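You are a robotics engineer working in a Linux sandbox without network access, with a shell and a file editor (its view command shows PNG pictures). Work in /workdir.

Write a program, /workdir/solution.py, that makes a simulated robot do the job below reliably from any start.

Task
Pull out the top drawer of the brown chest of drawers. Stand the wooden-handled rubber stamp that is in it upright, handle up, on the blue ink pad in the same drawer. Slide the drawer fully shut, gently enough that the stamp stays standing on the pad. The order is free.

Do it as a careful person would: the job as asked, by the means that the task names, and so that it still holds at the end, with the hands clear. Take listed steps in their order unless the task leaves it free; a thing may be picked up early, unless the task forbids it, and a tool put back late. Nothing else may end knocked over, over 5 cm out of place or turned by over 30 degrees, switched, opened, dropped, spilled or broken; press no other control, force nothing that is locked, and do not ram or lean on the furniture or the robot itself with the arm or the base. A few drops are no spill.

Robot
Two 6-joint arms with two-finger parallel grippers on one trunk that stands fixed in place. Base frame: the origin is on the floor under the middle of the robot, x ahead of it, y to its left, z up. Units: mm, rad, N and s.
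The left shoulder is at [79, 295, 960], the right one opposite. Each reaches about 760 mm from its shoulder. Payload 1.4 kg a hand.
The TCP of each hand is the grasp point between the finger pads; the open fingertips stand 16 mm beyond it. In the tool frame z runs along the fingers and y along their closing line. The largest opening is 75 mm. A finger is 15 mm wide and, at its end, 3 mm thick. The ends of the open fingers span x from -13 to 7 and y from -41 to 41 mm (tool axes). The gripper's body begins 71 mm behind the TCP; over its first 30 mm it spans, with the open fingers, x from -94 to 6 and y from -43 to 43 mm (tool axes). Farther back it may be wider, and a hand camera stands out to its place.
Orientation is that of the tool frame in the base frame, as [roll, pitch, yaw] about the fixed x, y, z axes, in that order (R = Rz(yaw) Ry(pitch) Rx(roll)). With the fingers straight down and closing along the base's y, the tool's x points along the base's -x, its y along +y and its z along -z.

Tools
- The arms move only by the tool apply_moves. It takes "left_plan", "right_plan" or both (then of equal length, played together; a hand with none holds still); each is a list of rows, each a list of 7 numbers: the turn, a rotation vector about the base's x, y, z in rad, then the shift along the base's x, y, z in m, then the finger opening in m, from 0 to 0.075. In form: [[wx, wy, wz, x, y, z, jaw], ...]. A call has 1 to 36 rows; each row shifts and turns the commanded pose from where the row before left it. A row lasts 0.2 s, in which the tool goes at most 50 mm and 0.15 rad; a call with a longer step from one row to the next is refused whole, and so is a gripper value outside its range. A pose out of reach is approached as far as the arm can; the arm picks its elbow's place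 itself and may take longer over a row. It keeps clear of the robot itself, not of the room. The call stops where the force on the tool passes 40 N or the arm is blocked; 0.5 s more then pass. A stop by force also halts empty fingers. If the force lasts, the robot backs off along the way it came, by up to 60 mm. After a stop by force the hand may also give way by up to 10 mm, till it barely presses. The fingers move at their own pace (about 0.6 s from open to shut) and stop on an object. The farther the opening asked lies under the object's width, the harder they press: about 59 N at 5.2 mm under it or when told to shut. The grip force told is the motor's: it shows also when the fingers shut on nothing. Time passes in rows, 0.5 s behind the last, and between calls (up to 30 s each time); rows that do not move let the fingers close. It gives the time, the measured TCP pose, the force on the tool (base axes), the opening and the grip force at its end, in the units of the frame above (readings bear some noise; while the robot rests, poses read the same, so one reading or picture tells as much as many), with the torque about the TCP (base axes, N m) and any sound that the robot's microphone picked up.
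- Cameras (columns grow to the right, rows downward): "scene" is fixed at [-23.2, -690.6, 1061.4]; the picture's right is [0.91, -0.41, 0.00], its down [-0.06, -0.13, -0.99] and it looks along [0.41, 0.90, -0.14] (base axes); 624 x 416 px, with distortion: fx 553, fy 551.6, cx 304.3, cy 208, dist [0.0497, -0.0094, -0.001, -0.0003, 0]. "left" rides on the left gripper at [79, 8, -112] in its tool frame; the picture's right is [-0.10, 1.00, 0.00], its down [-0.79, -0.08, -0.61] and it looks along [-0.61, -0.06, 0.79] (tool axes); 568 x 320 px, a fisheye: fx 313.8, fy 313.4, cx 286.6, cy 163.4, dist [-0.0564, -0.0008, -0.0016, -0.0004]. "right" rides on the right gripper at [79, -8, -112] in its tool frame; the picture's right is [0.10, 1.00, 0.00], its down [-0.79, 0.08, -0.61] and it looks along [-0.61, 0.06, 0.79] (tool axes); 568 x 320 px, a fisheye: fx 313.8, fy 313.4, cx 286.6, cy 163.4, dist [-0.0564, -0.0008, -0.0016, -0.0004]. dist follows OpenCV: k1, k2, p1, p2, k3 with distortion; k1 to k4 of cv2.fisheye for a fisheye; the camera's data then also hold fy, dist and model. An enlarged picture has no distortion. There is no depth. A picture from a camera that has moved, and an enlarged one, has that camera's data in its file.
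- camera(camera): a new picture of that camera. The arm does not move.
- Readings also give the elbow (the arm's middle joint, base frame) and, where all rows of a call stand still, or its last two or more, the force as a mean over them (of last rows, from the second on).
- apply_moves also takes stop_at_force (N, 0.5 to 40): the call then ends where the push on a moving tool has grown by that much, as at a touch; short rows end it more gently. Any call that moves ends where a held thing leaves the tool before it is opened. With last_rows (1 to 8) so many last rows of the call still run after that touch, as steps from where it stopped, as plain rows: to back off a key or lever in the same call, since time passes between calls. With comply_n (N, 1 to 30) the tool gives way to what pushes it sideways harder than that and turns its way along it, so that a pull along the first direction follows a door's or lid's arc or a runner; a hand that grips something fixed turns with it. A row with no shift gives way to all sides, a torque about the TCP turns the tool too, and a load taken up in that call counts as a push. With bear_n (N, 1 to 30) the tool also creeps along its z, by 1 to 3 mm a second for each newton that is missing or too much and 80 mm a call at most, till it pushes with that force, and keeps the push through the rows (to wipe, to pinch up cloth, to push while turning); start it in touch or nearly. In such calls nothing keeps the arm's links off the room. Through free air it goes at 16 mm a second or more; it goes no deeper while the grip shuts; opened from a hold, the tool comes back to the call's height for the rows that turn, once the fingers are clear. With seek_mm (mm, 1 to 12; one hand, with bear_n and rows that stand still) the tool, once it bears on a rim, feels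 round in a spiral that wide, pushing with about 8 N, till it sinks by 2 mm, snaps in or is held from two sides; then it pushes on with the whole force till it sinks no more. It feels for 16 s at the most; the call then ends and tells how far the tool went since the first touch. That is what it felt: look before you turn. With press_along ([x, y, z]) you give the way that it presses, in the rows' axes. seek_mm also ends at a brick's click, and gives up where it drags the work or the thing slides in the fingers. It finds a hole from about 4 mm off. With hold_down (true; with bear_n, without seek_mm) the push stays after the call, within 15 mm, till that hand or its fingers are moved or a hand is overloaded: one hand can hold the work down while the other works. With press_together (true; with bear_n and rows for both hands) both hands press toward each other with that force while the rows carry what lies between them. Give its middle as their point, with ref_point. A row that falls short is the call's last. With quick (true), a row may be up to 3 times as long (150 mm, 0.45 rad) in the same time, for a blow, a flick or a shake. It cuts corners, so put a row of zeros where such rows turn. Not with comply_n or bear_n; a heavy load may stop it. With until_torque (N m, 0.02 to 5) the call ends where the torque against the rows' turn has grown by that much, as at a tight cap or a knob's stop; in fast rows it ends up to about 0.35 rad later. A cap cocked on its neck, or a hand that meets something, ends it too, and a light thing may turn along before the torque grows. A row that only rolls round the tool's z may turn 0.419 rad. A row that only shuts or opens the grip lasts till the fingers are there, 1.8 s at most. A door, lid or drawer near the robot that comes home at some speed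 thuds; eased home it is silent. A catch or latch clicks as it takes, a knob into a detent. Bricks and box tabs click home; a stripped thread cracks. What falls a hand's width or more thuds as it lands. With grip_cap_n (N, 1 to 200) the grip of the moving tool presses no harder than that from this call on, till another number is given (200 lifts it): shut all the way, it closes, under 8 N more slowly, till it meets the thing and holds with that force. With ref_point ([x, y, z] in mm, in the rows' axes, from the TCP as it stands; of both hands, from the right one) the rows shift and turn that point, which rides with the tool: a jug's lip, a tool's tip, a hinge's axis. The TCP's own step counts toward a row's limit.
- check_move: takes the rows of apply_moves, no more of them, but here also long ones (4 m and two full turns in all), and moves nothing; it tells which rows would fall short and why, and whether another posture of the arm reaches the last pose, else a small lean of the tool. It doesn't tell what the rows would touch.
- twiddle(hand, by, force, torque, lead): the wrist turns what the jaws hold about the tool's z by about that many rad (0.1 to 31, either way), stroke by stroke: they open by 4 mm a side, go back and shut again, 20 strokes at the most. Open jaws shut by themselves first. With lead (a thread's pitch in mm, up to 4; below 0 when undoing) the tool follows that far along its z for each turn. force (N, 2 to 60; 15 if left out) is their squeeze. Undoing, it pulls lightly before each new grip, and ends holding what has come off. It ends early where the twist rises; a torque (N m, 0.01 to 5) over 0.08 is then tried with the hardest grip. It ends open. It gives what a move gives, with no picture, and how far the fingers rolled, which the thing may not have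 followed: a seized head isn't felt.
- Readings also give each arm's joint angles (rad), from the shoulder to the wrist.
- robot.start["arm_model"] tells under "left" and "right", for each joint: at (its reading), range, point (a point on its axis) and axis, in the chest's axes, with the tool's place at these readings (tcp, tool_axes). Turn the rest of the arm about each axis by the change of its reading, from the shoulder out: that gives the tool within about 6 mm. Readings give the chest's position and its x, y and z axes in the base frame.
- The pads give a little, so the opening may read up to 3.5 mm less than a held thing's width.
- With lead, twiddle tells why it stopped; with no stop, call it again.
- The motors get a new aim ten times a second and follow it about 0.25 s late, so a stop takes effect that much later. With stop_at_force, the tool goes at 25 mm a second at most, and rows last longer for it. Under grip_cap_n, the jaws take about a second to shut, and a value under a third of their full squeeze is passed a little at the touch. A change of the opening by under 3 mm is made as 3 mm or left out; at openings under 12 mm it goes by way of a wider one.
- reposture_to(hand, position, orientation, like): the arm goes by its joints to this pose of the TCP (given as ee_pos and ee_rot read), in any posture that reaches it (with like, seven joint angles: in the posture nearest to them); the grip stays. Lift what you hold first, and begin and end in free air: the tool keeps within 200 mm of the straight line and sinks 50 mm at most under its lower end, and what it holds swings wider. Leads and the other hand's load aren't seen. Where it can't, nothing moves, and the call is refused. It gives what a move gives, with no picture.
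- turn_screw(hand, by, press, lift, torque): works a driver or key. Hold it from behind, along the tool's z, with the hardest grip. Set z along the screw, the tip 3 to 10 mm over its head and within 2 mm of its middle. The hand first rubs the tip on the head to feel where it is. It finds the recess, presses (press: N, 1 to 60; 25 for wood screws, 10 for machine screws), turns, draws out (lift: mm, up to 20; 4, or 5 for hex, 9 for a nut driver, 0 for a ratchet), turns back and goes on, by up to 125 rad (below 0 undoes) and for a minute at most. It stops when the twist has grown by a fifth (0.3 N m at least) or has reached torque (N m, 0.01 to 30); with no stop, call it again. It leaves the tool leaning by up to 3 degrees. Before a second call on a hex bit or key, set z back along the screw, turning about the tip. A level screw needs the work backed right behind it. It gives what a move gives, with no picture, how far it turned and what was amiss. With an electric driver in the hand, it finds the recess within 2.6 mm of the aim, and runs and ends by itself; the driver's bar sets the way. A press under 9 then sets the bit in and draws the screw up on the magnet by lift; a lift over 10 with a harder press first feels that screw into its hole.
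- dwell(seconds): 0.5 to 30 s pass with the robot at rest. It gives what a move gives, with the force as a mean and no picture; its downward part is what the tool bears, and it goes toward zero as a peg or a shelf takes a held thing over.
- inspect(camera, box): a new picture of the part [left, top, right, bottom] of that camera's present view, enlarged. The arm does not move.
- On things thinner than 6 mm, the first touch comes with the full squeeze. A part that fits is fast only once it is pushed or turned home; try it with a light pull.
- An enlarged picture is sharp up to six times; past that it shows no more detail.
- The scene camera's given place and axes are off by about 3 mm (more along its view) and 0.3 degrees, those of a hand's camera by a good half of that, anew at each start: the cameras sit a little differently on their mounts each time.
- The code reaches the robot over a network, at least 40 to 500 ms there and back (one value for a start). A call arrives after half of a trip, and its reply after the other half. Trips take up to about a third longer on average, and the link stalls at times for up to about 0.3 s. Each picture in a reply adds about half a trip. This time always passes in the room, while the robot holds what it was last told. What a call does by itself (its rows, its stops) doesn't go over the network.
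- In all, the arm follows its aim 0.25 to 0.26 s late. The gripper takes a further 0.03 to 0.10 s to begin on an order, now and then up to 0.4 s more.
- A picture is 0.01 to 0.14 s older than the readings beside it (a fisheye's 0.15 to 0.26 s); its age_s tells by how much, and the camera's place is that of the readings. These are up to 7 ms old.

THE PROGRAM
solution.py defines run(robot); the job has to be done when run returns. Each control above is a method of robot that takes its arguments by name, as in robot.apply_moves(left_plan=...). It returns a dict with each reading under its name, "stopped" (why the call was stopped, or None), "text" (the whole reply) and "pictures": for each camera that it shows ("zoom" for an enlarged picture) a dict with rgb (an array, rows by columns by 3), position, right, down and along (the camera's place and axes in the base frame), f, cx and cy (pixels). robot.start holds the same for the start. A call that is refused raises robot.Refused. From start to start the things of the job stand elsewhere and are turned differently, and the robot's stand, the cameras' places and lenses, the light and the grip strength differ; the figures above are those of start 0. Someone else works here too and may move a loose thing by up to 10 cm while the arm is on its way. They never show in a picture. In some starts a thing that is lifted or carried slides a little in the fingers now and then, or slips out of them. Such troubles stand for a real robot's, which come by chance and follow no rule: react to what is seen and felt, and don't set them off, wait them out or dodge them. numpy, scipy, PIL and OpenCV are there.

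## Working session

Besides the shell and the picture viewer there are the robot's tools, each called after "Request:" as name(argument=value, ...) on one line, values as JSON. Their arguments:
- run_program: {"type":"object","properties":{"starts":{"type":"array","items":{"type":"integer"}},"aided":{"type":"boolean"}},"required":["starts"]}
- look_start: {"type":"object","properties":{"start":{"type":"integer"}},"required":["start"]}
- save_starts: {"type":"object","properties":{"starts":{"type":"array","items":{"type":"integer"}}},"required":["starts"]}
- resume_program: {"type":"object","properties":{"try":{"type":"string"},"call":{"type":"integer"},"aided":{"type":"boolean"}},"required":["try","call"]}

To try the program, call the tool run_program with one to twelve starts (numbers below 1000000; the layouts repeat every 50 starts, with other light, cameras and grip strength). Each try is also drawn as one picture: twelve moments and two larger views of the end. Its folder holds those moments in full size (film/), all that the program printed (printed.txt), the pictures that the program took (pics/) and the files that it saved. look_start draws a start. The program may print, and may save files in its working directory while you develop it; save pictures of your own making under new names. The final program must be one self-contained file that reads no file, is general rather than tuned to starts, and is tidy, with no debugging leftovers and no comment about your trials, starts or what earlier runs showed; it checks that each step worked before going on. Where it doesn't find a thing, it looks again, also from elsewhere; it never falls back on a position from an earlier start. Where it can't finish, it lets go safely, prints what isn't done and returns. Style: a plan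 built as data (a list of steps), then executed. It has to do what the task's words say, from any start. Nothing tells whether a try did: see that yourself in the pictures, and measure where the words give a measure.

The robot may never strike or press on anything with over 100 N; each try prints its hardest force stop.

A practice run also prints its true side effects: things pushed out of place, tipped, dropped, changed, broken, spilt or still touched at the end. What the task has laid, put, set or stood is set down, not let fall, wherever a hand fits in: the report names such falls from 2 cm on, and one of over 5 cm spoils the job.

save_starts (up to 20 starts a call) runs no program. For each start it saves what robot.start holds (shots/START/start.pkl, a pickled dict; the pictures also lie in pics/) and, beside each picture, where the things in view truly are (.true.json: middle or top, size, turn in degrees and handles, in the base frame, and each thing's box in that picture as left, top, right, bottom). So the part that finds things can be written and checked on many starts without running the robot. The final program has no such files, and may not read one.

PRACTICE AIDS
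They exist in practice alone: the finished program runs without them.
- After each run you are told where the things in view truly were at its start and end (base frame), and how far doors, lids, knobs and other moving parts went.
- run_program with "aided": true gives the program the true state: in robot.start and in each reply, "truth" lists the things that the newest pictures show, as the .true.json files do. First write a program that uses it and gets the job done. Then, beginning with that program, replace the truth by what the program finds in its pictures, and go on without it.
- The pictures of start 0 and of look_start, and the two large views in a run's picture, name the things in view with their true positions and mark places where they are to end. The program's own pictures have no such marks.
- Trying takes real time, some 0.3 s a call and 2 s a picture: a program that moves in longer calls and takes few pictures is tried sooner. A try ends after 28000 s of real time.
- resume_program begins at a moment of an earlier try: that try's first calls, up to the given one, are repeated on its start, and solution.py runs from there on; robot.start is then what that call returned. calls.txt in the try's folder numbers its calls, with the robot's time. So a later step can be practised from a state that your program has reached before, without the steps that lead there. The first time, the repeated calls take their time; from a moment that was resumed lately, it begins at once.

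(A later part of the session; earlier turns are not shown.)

```bash
cd /workdir/dev && wc -l p*.py && cat final.sh build.sh && cat p1_core.py
```

```text
  412 p1_core.py
   92 p2_view.py
  115 p2a_chest.py
   37 p2b_stub.py
  330 p2b_things.py
  287 p2b_try.py
  723 p3_job.py
   19 plan.py
 2015 total
cd /workdir/dev; cat p1_core.py p2_view.py p2a_chest.py p2b_things.py p3_job.py > ../solution.py; python -c "import ast;ast.parse(open('/workdir/solution.py').read())"
cd /workdir/dev; cat p1_core.py p2_view.py p2a_chest.py p2b_things.py p3_job.py dbg1.py "$@" > ../solution.py; python -c "import ast;ast.parse(open('/workdir/solution.py').read())"
"""Open the top drawer, stand the rubber stamp on the ink pad in it and shut the drawer again.

Lengths are in mm and angles in rad. The chest's frame has its origin on the floor, midway under
the top knobs of the shut drawer, with u into the chest, v to the left and z up.
"""
from collections import Counter
from contextlib import suppress
from dataclasses import dataclass, replace
from functools import cache
from itertools import combinations, permutations, product

import cv2
import numpy as np
from scipy.optimize import least_squares, minimize
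from scipy.sparse.csgraph import shortest_path
from scipy.spatial.transform import Rotation


class Trouble(Exception):
    """A step did not do what it should."""


# ---------------------------------------------------------------- geometry

UP = np.array([0.0, 0.0, 1.0])


def turn(axis, angle):
    """Rotation matrices about axis 0, 1 or 2, for an angle or an array of them."""
    i, j = (axis + 1) % 3, (axis + 2) % 3
    rot = np.zeros(np.shape(angle) + (3, 3))
    rot[..., axis, axis] = 1
    rot[..., i, i] = rot[..., j, j] = np.cos(angle)
    rot[..., j, i], rot[..., i, j] = np.sin(angle), -np.sin(angle)
    return rot


def attitudes(yaws, tilts, leans=(0,)):
    """Tool orientations for all these degrees of yaw, forward tilt and sideways lean."""
    yaw, tilt, lean = np.radians(list(product(yaws, tilts, leans))).T
    return turn(2, yaw) @ turn(1, np.pi - tilt) @ turn(0, lean)


def rotvec(rot):
    return Rotation.from_matrix(rot).as_rotvec()


def rotmat(vector):
    return Rotation.from_rotvec(vector).as_matrix()


def spins(rots):
    """The rotation vectors that lead from each orientation to the next."""
    return rotvec(rots[1:] @ np.swapaxes(rots[:-1], 1, 2))


def norm(vectors):
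    return np.linalg.norm(vectors, axis=-1)


def unit(vectors):
    return vectors / norm(vectors)[..., None]


def half_turns(angle):
    """The angle, less whole half turns."""
    return (angle + np.pi / 2) % np.pi - np.pi / 2


def box_gaps(points, boxes):
    """Distance of each point to the nearest box (x0, x1, y0, y1, z0, z1); below zero inside."""
    gaps = np.full(points.shape[:-1], np.inf)
    for box in np.array(boxes, float).reshape(-1, 6):
        over = np.maximum(box[::2] - points, points - box[1::2])
        gaps = np.minimum(gaps, norm(np.maximum(over, 0)) + np.minimum(over.max(-1), 0))
    return gaps


# ---------------------------------------------------------------- the robot's build

SHOULDERS = {"left": np.array([60.0, 300, 960]), "right": np.array([60.0, -300, 960])}
OFFSET, UPPER_ARM, FOREARM, FOREARM_BEND, WRIST_LINK = 20.0, 264.0, 252.26, 1.3306, 74.0
TCP_TO_WRIST = np.array([-44.0, 0, -166.3])
FLANGE = turn(1, np.pi / 2)
JOINT_LOW = np.array([-2.0, -1.53, 0.43, -1.53, -1.4, -2.05])
JOINT_HIGH = np.array([2.0, 2.05, 3.05, 1.53, 1.4, 2.05])
JOINT_STIFFNESS = np.array([80, 80, 80, 11, 10, 10]) * 1e3
JOINT_LAG = np.array([3.2, 9, 7, 5, 6.5, 4.5]) / 1e3
PARKED = np.array([0, -0.6, 1.9, 1.35, 0, 0])
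STAND = [(-200, 166, -433, 433, 795, 860), (-200, 60, -120, 120, 0, 795),
         (-110, 0, -80, 30, 860, 1800), (0, 125, 240, 360, 860, 1010),
         (0, 125, -360, -240, 860, 1010)]
OPEN = 75.0

# Balls (x, y, z, radius) that cover the tool. A finger's y counts from its inner face.
FINGER_BALLS = np.array([(4, 2, 13, 3), (-6, 2, 13, 3), (3, 3, 0, 4), (-19, 3, 0, 4),
                         (1, 6, -20, 7), (-18, 6, -20, 7), (-36, 6, -20, 7),
                         (-2, 10, -42, 11), (-32, 10, -42, 11), (-64, 10, -42, 11),
                         (-4, 12, -60, 14), (-32, 12, -60, 14), (-60, 12, -60, 14),
                         (-88, 12, -60, 14)], float)
HAND_BALLS = np.array([(x, y, -83, 24) for x in (-80, -45, -10) for y in (-25, 25)]
                      + [(-44, 0, z, 35) for z in (-115, -150, -180)]
                      + [(10, 0, -120, 15), (35, 0, -120, 15), (58, 0, -120, 15),
                         (85, 0, -120, 29)], float)
ARM_RADIUS = 42.0


def linkage(hand, q):
    """TCP, tool orientation and points along the links for joint angles q."""
    swing, lift, elbow, pitch, side, roll = np.moveaxis(q, -1, 0)
    plane = turn(2, swing)
    fore = lift + elbow - np.pi / 2
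    wrist_frame = plane @ turn(1, fore + pitch)
    shoulder = SHOULDERS[hand] + OFFSET * plane[..., 0]
    middle = shoulder + UPPER_ARM * (plane @ turn(1, lift))[..., 2]
    end = middle + FOREARM * (plane @ turn(1, fore + FOREARM_BEND))[..., 2]
    wrist = end + WRIST_LINK * wrist_frame[..., 0]
    rot = wrist_frame @ turn(2, side) @ turn(0, roll) @ FLANGE
    links = [shoulder + (middle - shoulder) * t for t in (0.7, 1)]
    links += [middle + (end - middle) * t for t in (0.25, 0.5, 0.75, 1)]
    links += [end + 40 * wrist_frame[..., 2], wrist + 62 * wrist_frame[..., 2]]
    return wrist - rot @ TCP_TO_WRIST, rot, np.stack(links, -2)


def joints_for(hand, tcp, rot):
    """Joint angles for tool poses; NaN where the arm is too short."""
    x, y, z = np.moveaxis(tcp + rot @ TCP_TO_WRIST - SHOULDERS[hand], -1, 0)
    swing = np.arctan2(y, x)
    local = turn(2, -swing) @ rot @ FLANGE.T
    pitch = (np.arctan2(-local[..., 2, 0], local[..., 0, 0]) + np.pi / 2) % (2 * np.pi) - np.pi / 2
    out, up = np.hypot(x, y) - OFFSET - WRIST_LINK * np.cos(pitch), z + WRIST_LINK * np.sin(pitch)
    cosine = (out ** 2 + up ** 2 - UPPER_ARM ** 2 - FOREARM ** 2) / (2 * UPPER_ARM * FOREARM)
    bend = np.arccos(np.where(abs(cosine) <= 1, cosine, np.nan))
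    lift = np.arctan2(out, up) - np.arctan2(FOREARM * np.sin(bend), UPPER_ARM + FOREARM * cosine)
    elbow = bend + np.pi / 2 - FOREARM_BEND
    return np.stack([swing, lift, elbow, pitch - lift - elbow + np.pi / 2,
                     np.arcsin(np.clip(local[..., 1, 0], -1, 1)),
                     np.arctan2(-local[..., 1, 2], local[..., 1, 1])], -1)


def joint_room(q):
    """How far the nearest joint is from its limit."""
    return np.nan_to_num(np.minimum(q - JOINT_LOW, JOINT_HIGH - q).min(-1), nan=-1)


def spare_reach(q):
    """By how much the elbow could still stretch the arm."""
    return (UPPER_ARM + FOREARM) * (1 - np.cos((q[..., 2] - np.pi / 2 + FOREARM_BEND) / 2))


def arm_balls(hand, q, jaw):
    """Centres and radii of balls that cover the arm and its tool."""
    tcp, rot, links = linkage(hand, q)
    finger = FINGER_BALLS + [0, jaw / 2, 0, 0]
    tool = np.vstack([finger, finger * [1, -1, 1, 1], HAND_BALLS])
    centres = tcp[..., None, :] + tool[:, :3] @ np.swapaxes(rot, -1, -2)
    return (np.concatenate([centres, links], -2),
            np.r_[tool[:, 3], [ARM_RADIUS] * links.shape[-2]])


def springiness(hand, q, direction):
    """How far the joints (rad) and the TCP (mm) yield per newton along a direction."""
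    nudged = linkage(hand, q[..., None, :] + 1e-4 * np.eye(6))[0]
    levers = (nudged - linkage(hand, q)[0][..., None, :]) @ direction / 1e-4
    return levers / JOINT_STIFFNESS, (levers ** 2 / JOINT_STIFFNESS).sum(-1)


# ---------------------------------------------------------------- the chest's build

KNOB_V, KNOB_ROWS, KNOB_SIZE = 201.0, (831.0, 632.0, 419.0, 191.0), 34.0
FACE_U, INNER_U, INNER_V, FLOOR_Z, TRAVEL = 25.0, 58.0, 335.0, 769.0, 343.0
CARCASS = [(12, 560, -405, 405, 926, 950), (25, 560, -400, 400, 0, 740),
           (25, 560, 350, 400, 0, 930), (25, 560, -400, -350, 0, 930)]
SURROUNDINGS = [(35, 560, -405, 405, 950, 1040), (10, 560, -900, -465, 0, 1800)]
DRAWER = [(25, 43, -378, 378, 740, 925), (43, 58, -350, 350, 740, 895),
          (43, 500, 335, 350, 740, 895), (43, 500, -350, -335, 740, 895),
          (43, 500, -350, 350, 740, FLOOR_Z), (485, 500, -350, 350, 740, 925)]
CONTENTS = (INNER_U, 485, -INNER_V, INNER_V, FLOOR_Z, 852)
KNOBS = [(-8, 25, v - 17, v + 17, KNOB_ROWS[0] - 17, KNOB_ROWS[0] + 17) for v in (KNOB_V, -KNOB_V)]


@dataclass(frozen=True)
class Chest:
    """Where the chest stands and how far its top drawer is out."""
    x: float
    y: float
    yaw: float
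    out: float = 0.0

    @property
    def axes(self):
        return turn(2, self.yaw)

    @property
    def inward(self):
        return self.axes[:, 0]

    def to_base(self, points):
        return np.asarray(points, float) @ self.axes.T + [self.x, self.y, 0]

    def from_base(self, points):
        return (points - np.array([self.x, self.y, 0])) @ self.axes

    def drawn_out(self, boxes):
        return [(u0 - self.out, u1 - self.out, *rest) for u0, u1, *rest in boxes]

    def obstacles(self):
        return CARCASS + SURROUNDINGS + self.drawn_out(DRAWER + KNOBS)

    def free_travel(self):
        """How far the drawer can come out and still keep off the robot's stand."""
        front = [(FACE_U, v, 830) for v in np.linspace(-378, 378, 64)]
        front += [(-8, v + side, 830) for v in (KNOB_V, -KNOB_V) for side in (-17, 17)]
        outs = np.arange(TRAVEL + 1)
        points = self.to_base(front) - outs[:, None, None] * self.inward
        gaps = np.minimum.accumulate(box_gaps(points, STAND).min(1))
        return TRAVEL if gaps[-1] > 4 else outs[gaps > 9].max(initial=0)


# ---------------------------------------------------------------- moving an arm

def best_way(nodes, room):
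    """The way from posture 0 to 1 that is short and roomy, and the least room on it."""
    def toll(rooms):
        return 1 + np.exp((48 - rooms) / 11)

    lengths = norm((nodes[:, None] - nodes) * [2, 2, 2, 1, 1, 0.7])
    costs, least = 0.3 + lengths * toll(np.maximum.outer(*[room(nodes)] * 2)), {}
    while True:
        before, way = shortest_path(costs, indices=1, return_predecessors=True)[1], [0]
        while way[-1] != 1:
            way.append(before[way[-1]])
        legs = set(zip(way, way[1:]))
        if legs <= set(least):
            return way, min(least[leg] for leg in legs)
        for a, b in legs - set(least):
            rooms = room(np.linspace(nodes[a], nodes[b], int(20 * lengths[a, b]) + 3))
            costs[a, b] = costs[b, a] = 0.3 + lengths[a, b] * toll(rooms).mean()
            least[a, b] = least[b, a] = rooms.min()


class Arm:
    """One arm. `goal` is where its soft joints should be, `aim` where they were told to go.

    `reserve` is the part of its reach that plans leave for corrections.
    """

    def __init__(self, job, hand):
        self.job, self.hand, self.jaw, self.reserve = job, hand, OPEN, 5
        self.goal = self.aim = self.joints
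        self.camera = HandView(job.readings["pictures"][hand], *self.pose, OPEN)

    def read(self, name):
        return np.array(self.job.readings[f"{self.hand}_{name}"], float)

    @property
    def pose(self):
        return self.read("ee_pos"), Rotation.from_euler("xyz", self.read("ee_rot")).as_matrix()

    @property
    def joints(self):
        return joints_for(self.hand, *self.pose)

    @property
    def other(self):
        return next(arm for arm in self.job.arms if arm is not self)

    def clearance(self, q, boxes=None, jaw=None):
        """The least gap to the robot's stand and to boxes in the chest's frame."""
        centres, radii = arm_balls(self.hand, q, self.jaw if jaw is None else jaw)
        gaps = box_gaps(centres, STAND)
        if self.job.chest:
            boxes = self.job.obstacles() if boxes is None else boxes
            gaps = np.minimum(gaps, box_gaps(self.job.chest.from_base(centres), boxes))
        return (gaps - radii).min(-1)

    def gap_to(self, q, other_q):
        """The least gap to the other arm."""
        centres, radii = arm_balls(self.hand, q, OPEN)
        gaps = np.full(centres.shape[:-1], np.inf)
        for centre, radius in zip(*arm_balls(self.other.hand, other_q, OPEN)):
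            if radius > 20 or radius < 4:
                gaps = np.minimum(gaps, norm(centres - centre) - radius)
        return (gaps - radii).min(-1)

    def ease(self, tcp, rot, boxes=None, jaw=OPEN):
        """Spare room at tool poses, in mm; joints near their limits count as little room."""
        q = joints_for(self.hand, tcp, rot)
        ok, room = joint_room(q) > 0.03, np.full(q.shape[:-1], -np.inf)
        q = q[ok]
        room[ok] = np.min([250 * joint_room(q) - 12, spare_reach(q) - self.reserve,
                           self.clearance(q, boxes, jaw), self.gap_to(q, PARKED) - 15], 0)
        return room

    def spaced(self, corners, step, spin=0.14):
        """Joint angles on straight lines through the corners, `step` mm and `spin` apart at most."""
        path = [corners[0]]
        for here, there in zip(corners, corners[1:]):
            tcps, rots, _ = linkage(self.hand, np.linspace(here, there, 21))
            pace = max(norm(np.diff(tcps, axis=0)).max() / step, norm(spins(rots)).max() / spin)
            path += list(np.linspace(here, there, int(20 * pace) + 2)[1:])

    def check_reach(self, q):
        if np.isnan(q).any():
            self.reserve = min(self.reserve + 9, 23)
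            raise Trouble(f"the {self.hand} arm does not reach that far")

    def command(self, aims, step=48, pause=0):
        """Take the aim through these joint angles. Raises Trouble if the arm is stopped."""
        aims = np.clip(aims, JOINT_LOW - 0.02, JOINT_HIGH + 0.02)
        self.check_reach(aims)
        tcps, rots, _ = linkage(self.hand, self.spaced([self.aim, *aims], step))
        steps = np.c_[spins(rots), np.diff(tcps, axis=0) / 1e3].tolist() + [[0.0] * 6] * pause
        rows = [row + [self.jaw / 1e3] for row in steps]
        self.aim = aims[-1]
        for first in range(0, len(rows), 36):
            reply = self.job.call("apply_moves", **{f"{self.hand}_plan": rows[first:first + 36]})
            stop = reply["stopped"] or next((key for key in reply if "out of reach" in key), None)
            if stop:
                self.job.call("reposture_to", hand=self.hand, position=self.read("ee_pos").tolist(),
                              orientation=self.read("ee_rot").tolist(),
                              like=self.read("joint angles").tolist())
                self.goal = self.aim = self.joints
                raise Trouble(f"the {self.hand} arm was stopped ({stop})")

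    def trace(self, path):
        """Take the joints along a path, with the aim ahead of each by its friction."""
        sense, aims = np.clip((self.aim - self.joints) / JOINT_LAG, -1, 1), []
        for before, q in zip(path, path[1:]):
            sense = np.clip(sense + (q - before) / 0.002, -1, 1)
            aims.append(q + sense * JOINT_LAG)
        self.goal = path[-1]
        self.command(aims, pause=1)

    def roadmap(self, target):
        """Postures to pass through: the two ends, ways out of them, and random ones around."""
        ends, rng = np.array([self.joints, target]), self.job.rng
        tcps, rots, _ = linkage(self.hand, ends)
        exits = np.vstack([joints_for(self.hand, tcps + up * UP - back * rots[..., 2], rots)
                           for up, back in ((40, 0), (90, 0), (0, 50), (0, 100), (40, 40))])
        others = (rng.choice([*ends, ends.mean(0), PARKED], 500)
                  + rng.normal(size=(500, 6)) * rng.uniform(0.05, 0.45, (500, 1)))
        others = others[joint_room(others) > 0.05]
        return np.vstack([ends, PARKED, exits[joint_room(exits) > 0.03],
                          others[self.clearance(others) > 25][:70]])

    def route(self, target):
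        """Joint waypoints of a way to the target that is about as roomy as its ends, or more."""
        self.check_reach(target)
        other_q = self.other.joints

        def room(q):
            return np.minimum(self.clearance(q), self.gap_to(q, other_q) - 15)

        for _ in range(4):
            nodes = self.roadmap(target)
            way, least = best_way(nodes, room)
            if least > min(15, *room(nodes[:2])) - 8:
                return [nodes[i] for i in way for _ in range(1 if i < 2 else 2)]
        raise Trouble(f"the {self.hand} arm has no clear way")

    def park(self, swing=0.0):
        parked = PARKED + swing * np.eye(6)[0]
        if abs(self.joints - parked).max() > 0.15:
            self.trace(self.spaced(self.route(parked), 32, 0.11))

    def travel(self, tcp, rot):
        """Go to a pose by any clear way, with the other arm parked."""
        self.other.park()
        self.trace(self.spaced(self.route(joints_for(self.hand, tcp, rot)), 32, 0.11))

    def come_near(self, tcp, rot, least):
        """Go to a place behind this pose, farther than `least` if there is room. Gives the offset."""
        backs = -np.outer([least + 25, least + 12, least], rot[:, 2])
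        back = backs[self.ease(tcp + backs, rot, jaw=self.jaw).clip(None, 20).argmax()]
        self.travel(tcp + back, rot)
        self.settle(3)
        return back

    def glide(self, tcps, rot=None, step=12):
        """Go straight through one or more points, turning evenly to `rot` on the way."""
        start, start_rot = self.pose
        tcps = np.vstack([start, tcps])
        spin = rotvec((linkage(self.hand, self.goal)[1] if rot is None else rot) @ start_rot.T)
        along = np.r_[0, np.cumsum(norm(np.diff(tcps, axis=0)) + 1e-6)]
        share = np.linspace(0, 1, int(max(along[-1] / step, norm(spin) / 0.08)) + 2)
        path = np.transpose([np.interp(share * along[-1], along, column) for column in tcps.T])
        self.trace(joints_for(self.hand, path, rotmat(share[:, None] * spin) @ start_rot))

    def settle(self, tolerance=2.0):
        """Lead the joints on until the tool rests at its goal."""
        for _ in range(3):
            miss, lead = self.goal - self.joints, self.aim - self.joints
            distance = norm(linkage(self.hand, self.goal)[0] - self.pose[0])
            if distance < tolerance:
                return
            if distance > 25 or abs(lead).max() > 0.12:
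                raise Trouble(f"something holds the {self.hand} hand back")
            lead = np.sign(miss) * np.maximum(JOINT_LAG, np.sign(miss) * lead)
            self.command([np.where(abs(miss) > 0.0015, self.goal + lead, self.aim)], pause=1)

    def relax(self):
        """Take the strain out of the joints, so that the tool stays put when it lets go."""
        self.command([self.joints], step=12)
        self.goal = self.joints

    def grip(self, jaw):
        """Move the fingers; gives the opening that they end at."""
        self.jaw = jaw
        self.command([self.aim], pause=1)
        return float(self.read("grip_width"))
```

```bash
cd /workdir/dev && sed -n 1,420p p3_job.py
```

```text
# ---------------------------------------------------------------- the job

CARRY_Z = FLOOR_Z + HEAD_Z + 38
GRASP_JAW, BACK_OFF = 66.0, 55.0
GRASP_TILTS = (-90, *range(-60, 71, 10), 90)
GRASP_TURNS = np.swapaxes(attitudes(range(0, 360, 10), GRASP_TILTS, (-15, 0, 15)), 1, 2)
NEEDED_ROOMS = (10, 2, -6, -14)
SOLE = slab(58, 26, -HEAD_Z)


@dataclass(frozen=True)
class Hold:
    """A way to take the drawer: by which part, and the tool's pose there with the drawer shut."""
    kind: str
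    arm: Arm
    tcp: np.ndarray
    rot: np.ndarray
    drawback: float

    @property
    def width(self):
        return {"rim": INNER_U - FACE_U, "knob": KNOB_SIZE, "face": 0}[self.kind]

    @property
    def back_off(self):
        return {"rim": 72, "knob": 50, "face": 40}[self.kind]

    @property
    def jaw(self):
        return OPEN if self.width else 0.0


@dataclass(frozen=True)
class Move:
    """A way to move the stamp: its pose in the tool frame, from where to where, and the joints' path.

    `sag` is how far the hand was seen to hang below its readings.
    """
    arm: Arm
    grasp: Pose
    start: Pose
    goal: Pose
    path: np.ndarray
    sag: float = 0.0


def tool_for(stamp, grasp):
    """The TCP and orientation of a tool that holds the stamp so; either may be many poses."""
    rot = stamp.rot @ np.swapaxes(grasp.rot, -1, -2)
    return stamp.place - rot @ grasp.place, rot


def on_pad(stamp):
    return stamp.place[2] > FLOOR_Z + HEAD_Z + PAD_HEIGHT / 2


def differs(pose, other, distance):
    angle = half_turns(norm(rotvec(pose.rot @ other.rot.T)))
    return norm(pose.place - other.place) > distance or abs(angle) > 0.25


class Job:
    """What is known of the scene, and the steps of the job."""

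    def __init__(self, robot):
        self.robot, self.readings = robot, robot.start
        self.rng = np.random.default_rng(0)
        self.chest = self.stamp = self.pad = self.tape = None
        self.hold = self.held = self.engaged = self.view = self.shut_views = self.missed_pad = None
        self.clicked = self.stands = False
        self.setbacks = self.placings = 0
        self.failed_holds = Counter()
        self.arms = [Arm(self, hand) for hand in SHOULDERS]

    def call(self, name, **arguments):
        try:
            reply = getattr(self.robot, name)(**arguments)
        except self.robot.Refused as refusal:
            raise Trouble(f"the robot refused a call ({refusal})") from refusal
        if "left_ee_pos" in reply:
            self.readings = reply
        self.clicked |= "click" in str(reply.get("heard"))
        return reply

    def whim(self, count=None):
        """Noise on the merits of choices, so that a step is tried another way after a setback."""
        return self.rng.normal(0, min(2 * self.setbacks, 5), count)

    def obstacles(self):
        """What a hand on its way keeps off: the chest, and all that may stand in the drawer."""
        return self.chest.obstacles() + self.chest.drawn_out([CONTENTS])

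    def obstacles_inside(self):
        """What a hand at work in the drawer keeps off: the chest and the tape measure."""
        boxes = self.chest.obstacles()
        if self.tape is not None:
            u, v, _ = self.chest.from_base(self.tape)
            boxes += [(u - a, u + a, v - b, v + b, FLOOR_Z, FLOOR_Z + 68)
                      for a, b in permutations((42, 26))]
        return boxes

    def release(self):
        """Open the hand that is at work and back it off the way its fingers point."""
        (arm, jaw, distance), self.engaged = self.engaged, None
        arm.grip(jaw)
        self.held = None
        tcp, rot = arm.pose
        arm.glide(tcp - distance * rot[:, 2], step=10)

    def let_go(self):
        """Leave things safely after a setback: a stamp that is still in the hand is put back."""
        if self.held and self.held.arm.read("grip_width") > HEAD_SIZE / 2:
            with suppress(Trouble):
                self.carry_back()
            with suppress(Trouble):
                self.set_down(self.held.start)
        if self.engaged:
            with suppress(Trouble):
                self.engaged[0].relax()
            with suppress(Trouble):
                self.release()
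        with suppress(Trouble):
            self.withdraw()

    def withdraw(self):
        for arm in sorted(self.arms, key=lambda arm: -abs(arm.joints - PARKED).max()):
            arm.park()

    # ------------------------------------------------------------ the drawer

    def knob_views(self, swing=0.0):
        """Draw the arms back and look for knobs with all cameras."""
        for arm in self.arms:
            arm.park(swing)
        return [KnobView(View(self.call("camera", camera=camera)["pictures"][camera]))
                for camera in ("scene", *SHOULDERS)]

    def locate_chest(self):
        """Find the chest from the start, then make sure of it with the arms drawn back."""
        views = [KnobView(View(picture)) for picture in self.robot.start["pictures"].values()]
        chest, support = find_chest(views)
        for swing in (0, -0.5, 0.5):
            self.chest = chest if support > 4.5 else None
            fresh = self.knob_views(swing)
            self.shut_views, views = self.shut_views or fresh, views + fresh
            chest, support = find_chest(views)
            if support > 6 + len(views) / 2:
                self.chest = chest
                return
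        raise Trouble("too few of its knobs are in sight")

    def locate_drawer(self):
        """After a hold that went wrong, see whether the drawer is where the hand had it."""
        if self.hold:
            self.failed_holds[self.hold.arm, self.hold.kind] += 1
            self.withdraw()
            out, support = find_drawer(self.chest, self.knob_views(), self.shut_views)
            if support > 1.2 and abs(out - self.chest.out) > 10:
                self.chest = replace(self.chest, out=np.clip(out, 0, TRAVEL))

    def holds(self, shutting):
        """The drawer can be taken by the rim of its front, pulled by a knob or pushed."""
        chest = self.chest
        for arm in self.arms:
            leans = (0,) if shutting or chest.out < 130 else (0, -5, 5)
            for v, tilt, lean in product(range(-280, 281, 40), (0, 20), leans):
                tcp = chest.to_base([(FACE_U + INNER_U) / 2, v, 892])
                for rot in chest.axes @ attitudes([-90, 90], [tilt], [lean]):
                    yield Hold("rim", arm, tcp, rot, tilt / 2 + 3 * abs(lean))
            for rot in chest.axes @ attitudes([0], [64, 74]):
                if shutting:
                    for v, z in product((-300, -120, -60, 0, 60, 120, 300), (830, 860, 890)):
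                        yield Hold("face", arm, chest.to_base([FACE_U - 16, v, z]), rot, -40)
                else:
                    for v in (KNOB_V, -KNOB_V):
                        yield Hold("knob", arm, chest.to_base([2, v, KNOB_ROWS[0] - 2]), rot, 0)

    def best_hold(self, target):
        """The hold that takes the drawer farthest toward `target`, and how far that is."""
        chest, options = self.chest, []
        outs = np.linspace(chest.out, target, 25)
        push = -chest.inward if target else chest.inward
        for hold in self.holds(shutting=not target):
            arm, tcps = hold.arm, hold.tcp - outs[:, None] * chest.inward
            ways_in = tcps - np.outer([0, 0.5, 1], hold.back_off * hold.rot[:, 2])[:, None]
            if arm.ease(ways_in[:, 0], hold.rot, jaw=hold.jaw).min() < (2 if hold.width else -4):
                continue
            room = arm.ease(ways_in, hold.rot, CARCASS + SURROUNDINGS, hold.jaw).min(0)
            q = joints_for(arm.hand, tcps, hold.rot)
            strained = q + 24 * springiness(arm.hand, q, push)[0]
            count = np.cumprod((room > 5) & (joint_room(strained) > 0)
                               & (arm.clearance(strained, [], hold.width) > -8)).sum()
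            if count > 1:
                merit = (abs(outs[count - 1] - chest.out) + min(room[:count].min(), 25)
                         - hold.drawback - 2 * abs(q[0] - arm.joints).max()
                         - 20 * self.failed_holds[arm, hold.kind] ** 2 + self.whim())
                options.append((merit, hold, outs[count - 1]))
        return max(options, key=lambda option: option[0], default=(0, None, chest.out))[1:]

    def knob_offset(self, arm, knob):
        """How far, across the drawer's front, the hand's camera sees the knob from its place."""
        view, inward = self.picture(arm), self.chest.inward
        rays = view.rays(np.vstack([knob_spots(view, (20, 23, 26, 30))[:, :2], (0, 0)]))
        seen = view.place + rays * ((knob - view.place) @ inward / (rays @ inward))[:, None]
        offset = min(seen - knob, key=norm)
        if norm(offset) > 80:
            raise Trouble("the knob is not in sight")
        return offset

    def take_drawer(self, hold):
        """Bring the hand to its hold. Gives the TCP's place with the drawer shut."""
        arm, drawn = hold.arm, self.chest.out * self.chest.inward
        tcp, inward = hold.tcp - drawn, self.chest.inward
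        arm.jaw = hold.jaw
        back = arm.come_near(tcp, hold.rot, hold.back_off)
        if hold.kind == "knob":
            tcp = tcp + self.knob_offset(arm, tcp)
        self.engaged = arm, hold.jaw, hold.back_off
        arm.glide([tcp + 0.8 * back, tcp], step=8)
        if hold.kind == "face":
            return hold.tcp
        short = (tcp - arm.pose[0]) @ inward
        if hold.kind == "knob" and short > 4:
            # The fingers met the front early, so the knob is nearer along the camera's line of sight.
            line = tcp - self.view.place
            arm.glide(tcp + 6 * inward - (short + 8) * line / (line @ inward), step=8)
        arm.settle(4)
        if abs(arm.grip(0) - hold.width) > 6:
            raise Trouble(f"the fingers missed the drawer's {hold.kind}")
        return arm.pose[0] + drawn

    def slide(self, hold, origin, distance, force):
        """Slide the drawer out (in, below zero), leading the soft joints by a force of that sign.

        Gives the force that it took.
        """
        arm, inward, stop = hold.arm, self.chest.inward, self.chest.out + distance
        outs = np.linspace(self.chest.out, stop, 4)[1:]
        q = joints_for(arm.hand, origin - outs[:, None] * inward, hold.rot)
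        lead, give = springiness(arm.hand, q, -inward)
        try:
            arm.command(q + force * lead, step=8 if distance else 2)
        finally:
            self.chest = replace(self.chest, out=(origin - arm.pose[0]) @ inward)
        return force + (stop - self.chest.out) / give[-1]

    def pull(self, arm):
        return arm.read("force") @ self.chest.inward

    def ease_out(self, hold, origin, force):
        """Pull a little harder at a time, until the drawer stays at its stop."""
        enough, sliding = min(force + 8, 34), self.pull(hold.arm)
        while force < enough:
            before = self.chest.out
            if before > TRAVEL + 50:
                raise Trouble("the drawer did not come with the hand")
            force = self.slide(hold, origin, 0, force + 2)
            if self.chest.out - before < 6 and self.pull(hold.arm) > sliding + 5:
                return

    def ease_home(self, hold, origin, force):
        """Push a little harder at a time until the catch takes, and then seat the drawer."""
        arm = hold.arm
        while force > -36 and self.chest.out > -40:
            before, force = arm.aim, self.slide(hold, origin, 0, force - 2)
            if self.clicked:
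                if self.pull(arm) > -24:
                    arm.command([arm.aim + (arm.aim - before) / 2], step=2)
                return
        raise Trouble("the drawer's catch did not take")

    def move_drawer(self, hold, target):
        """Take hold, slide the drawer to the target in stretches and let go of it."""
        self.hold = hold
        origin = self.take_drawer(hold)
        self.stamp = self.pad = self.tape = None
        sense, stop = 1 if target > max(self.chest.out, 0) else -1, np.clip(target, 22, TRAVEL - 10)
        force = 9.0 * sense
        while sense * (stop - self.chest.out) > 6:
            if abs(force) > 32:
                raise Trouble("the drawer does not slide")
            stretch = min(abs(stop - self.chest.out), 50, 2.5 * (36 - abs(force)))
            force = self.slide(hold, origin, sense * stretch, force)
        if target == 0:
            self.ease_home(hold, origin, force)
        elif target == TRAVEL:
            self.ease_out(hold, origin, force)
        hold.arm.relax()
        measured = (origin - hold.arm.pose[0]) @ self.chest.inward - 3 * sense
        self.chest = replace(self.chest, out=target if target in (0, TRAVEL) else measured)
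        self.hold = None
        self.release()

    def open_drawer(self):
        self.locate_drawer()
        target = self.chest.free_travel()
        while self.chest.out < target - 20:
            hold, reach = self.best_hold(target)
            if reach < self.chest.out + 20:
                break
            self.move_drawer(hold, reach)
        if self.chest.out < TRAVEL / 2:
            raise Trouble("no hand can pull it far enough")

    def shut_drawer(self):
        self.locate_drawer()
        for _ in range(4):
            hold, reach = self.best_hold(0)
            if hold:
                self.move_drawer(hold, reach)
                if reach == 0:
                    return
        raise Trouble("no hand can push it home")

    # ------------------------------------------------------------ looking

    def picture(self, arm):
        reply = self.call("camera", camera=arm.hand)
        self.view = HandView(reply["pictures"][arm.hand], *arm.pose, float(arm.read("grip_width")))
        return self.view

    def look(self, arm, stamp=None):
        return Sight(self.picture(arm), self.chest, stamp)

    def in_sight(self, camera, tcps, rots, points):
        """Which of the points a hand's camera would see from each of these tool poses."""
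        chest, eyes = self.chest, tcps + rots @ camera.mount
        lines = (points - eyes[:, None]) @ chest.axes
        ranges = free_range(chest.from_base(eyes)[:, None], unit(lines), chest.obstacles())
        return camera.would_show(tcps, rots, points) & (ranges > norm(lines))

    def face(self, points, aims, distances, worth=1.0, steep=0.0):
        """Take a camera to where it sees the most points. Gives its arm and the points in sight."""
        rots = attitudes(range(-135, 136, 15), (-35, -20, -5, 10, 25, 40))
        lines, options = np.outer(distances, [-0.34, 0, 0.94]), []
        for arm in self.arms:
            tcps = aims[:, None, None] - np.einsum("rij,dj->dri", rots, lines + arm.camera.mount)
            poses = np.broadcast_to(rots, tcps.shape + (3,))
            ok = arm.ease(tcps, poses) > 20
            tcps, poses = tcps[ok], poses[ok]
            shown = self.in_sight(arm.camera, tcps, poses, points)
            effort = abs(joints_for(arm.hand, tcps, poses) - arm.joints).max(-1)
            spans = tcps + poses @ arm.camera.mount - points.mean(0)
            merit = ((shown * worth).mean(-1) * (1 - 0.08 * effort + 0.01 * self.whim(len(tcps)))
                     * (300 * abs(spans[:, 2]) / norm(spans) ** 2) ** steep)
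            options += zip(merit, [arm] * len(merit), tcps, poses, shown)
        if not options:
            raise Trouble("no hand can look there")
        _, arm, tcp, rot, shown = max(options, key=lambda option: option[0])
        arm.jaw = OPEN
        arm.travel(tcp, rot)
        return arm, shown

    def look_closely(self, place):
        middle = np.r_[place[:2], (place[2] + FLOOR_Z) / 2]
        ring = middle + 75 * turn(2, np.arange(12) * np.pi / 6)[..., 0]
        points = np.vstack([ring, (ring + middle) / 2, (ring + 2 * place) / 3])
        return self.look(self.face(points, points[:24:2], (220, 280, 340), steep=0.25)[0])

    def resting(self, stamp):
        """The stamp's pose made level, on the pad if it is over it and else on the drawer's floor."""
        return STAMP.at_rest(stamp, PAD_HEIGHT * over_felt(stamp, self.pad))

    def survey(self):
        """Look over the drawer from one place after another, and closely at whatever is spotted."""
        chest = self.chest
        cells = chest.to_base([(u - chest.out, v, FLOOR_Z + 20) for v in range(-315, 316, 35)
                               for u in range(80, int(chest.out) + 110, 35)])
        worth, hints, found, tapes = np.ones(len(cells)), {PAD: [], STAMP: []}, {}, []
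        self.stamp = self.pad = None

        def scan(sight):
            place = sight.tape_measure()
            if place is not None:
                tapes.append((norm(place - sight.view.place), *place))
                self.tape = np.array(min(tapes)[1:])
            return sight.everything()

        for count in range(7):
            arm, shown = self.face(cells, cells[::7], (300, 380), worth)
            worth = worth * np.where(shown, 0.1, 1)
            for thing, fit in scan(self.look(arm)).items():
                hints[thing] = sorted(hints[thing] + [fit], key=lambda fit: fit.quality)
            for thing in (PAD, STAMP):
                if count and hints[thing] and thing not in found:
                    fits = scan(self.look_closely(hints[thing].pop().pose.place))
                    if thing in fits and fits[thing].quality > 0.75 - 0.04 * count:
                        found[thing] = fits[thing].pose
                        if PAD in fits and fits[PAD].quality > 0.8:
                            found[PAD] = fits[PAD].pose
            if len(found) == 2:
                self.pad = PAD.at_rest(found[PAD])
                self.stamp = self.resting(found[STAMP])
                return
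        raise Trouble(f"the {(PAD if STAMP in found else STAMP).name} is nowhere in sight")

    # ------------------------------------------------------------ planning the stamp's moves

    def grasp_room(self, arm, stamp, grasps):
        """Spare room for taking or leaving the stamp with each of these grasps."""
        tcps, rots = tool_for(stamp, grasps)
        boxes, room = self.obstacles_inside(), np.full(len(tcps), 30.0)
        for shift in (0, (CARRY_Z - stamp.place[2]) * UP, -BACK_OFF * rots[..., 2]):
            ok = room > NEEDED_ROOMS[-1]
            room[ok] = np.minimum(room[ok], arm.ease((tcps + shift)[ok], rots[ok], boxes, GRASP_JAW))
        return room

    def grasps(self, arm, stamp):
        """The grasps that this arm has for the stamp in this pose, and the room for each."""
        grasps = Pose(np.array([-3.0, 0, 2 if stamp.upright else 8]), GRASP_TURNS)
        room = self.grasp_room(arm, stamp, grasps)
        ok = room > max(room.max() - 30, NEEDED_ROOMS[-1])
        return replace(grasps, rot=grasps.rot[ok]), room[ok]

    def takes(self, arm):
        """The grasps with which this arm can take the stamp, their room and their drawbacks."""
        stamp = self.stamp
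        if self.held:
```

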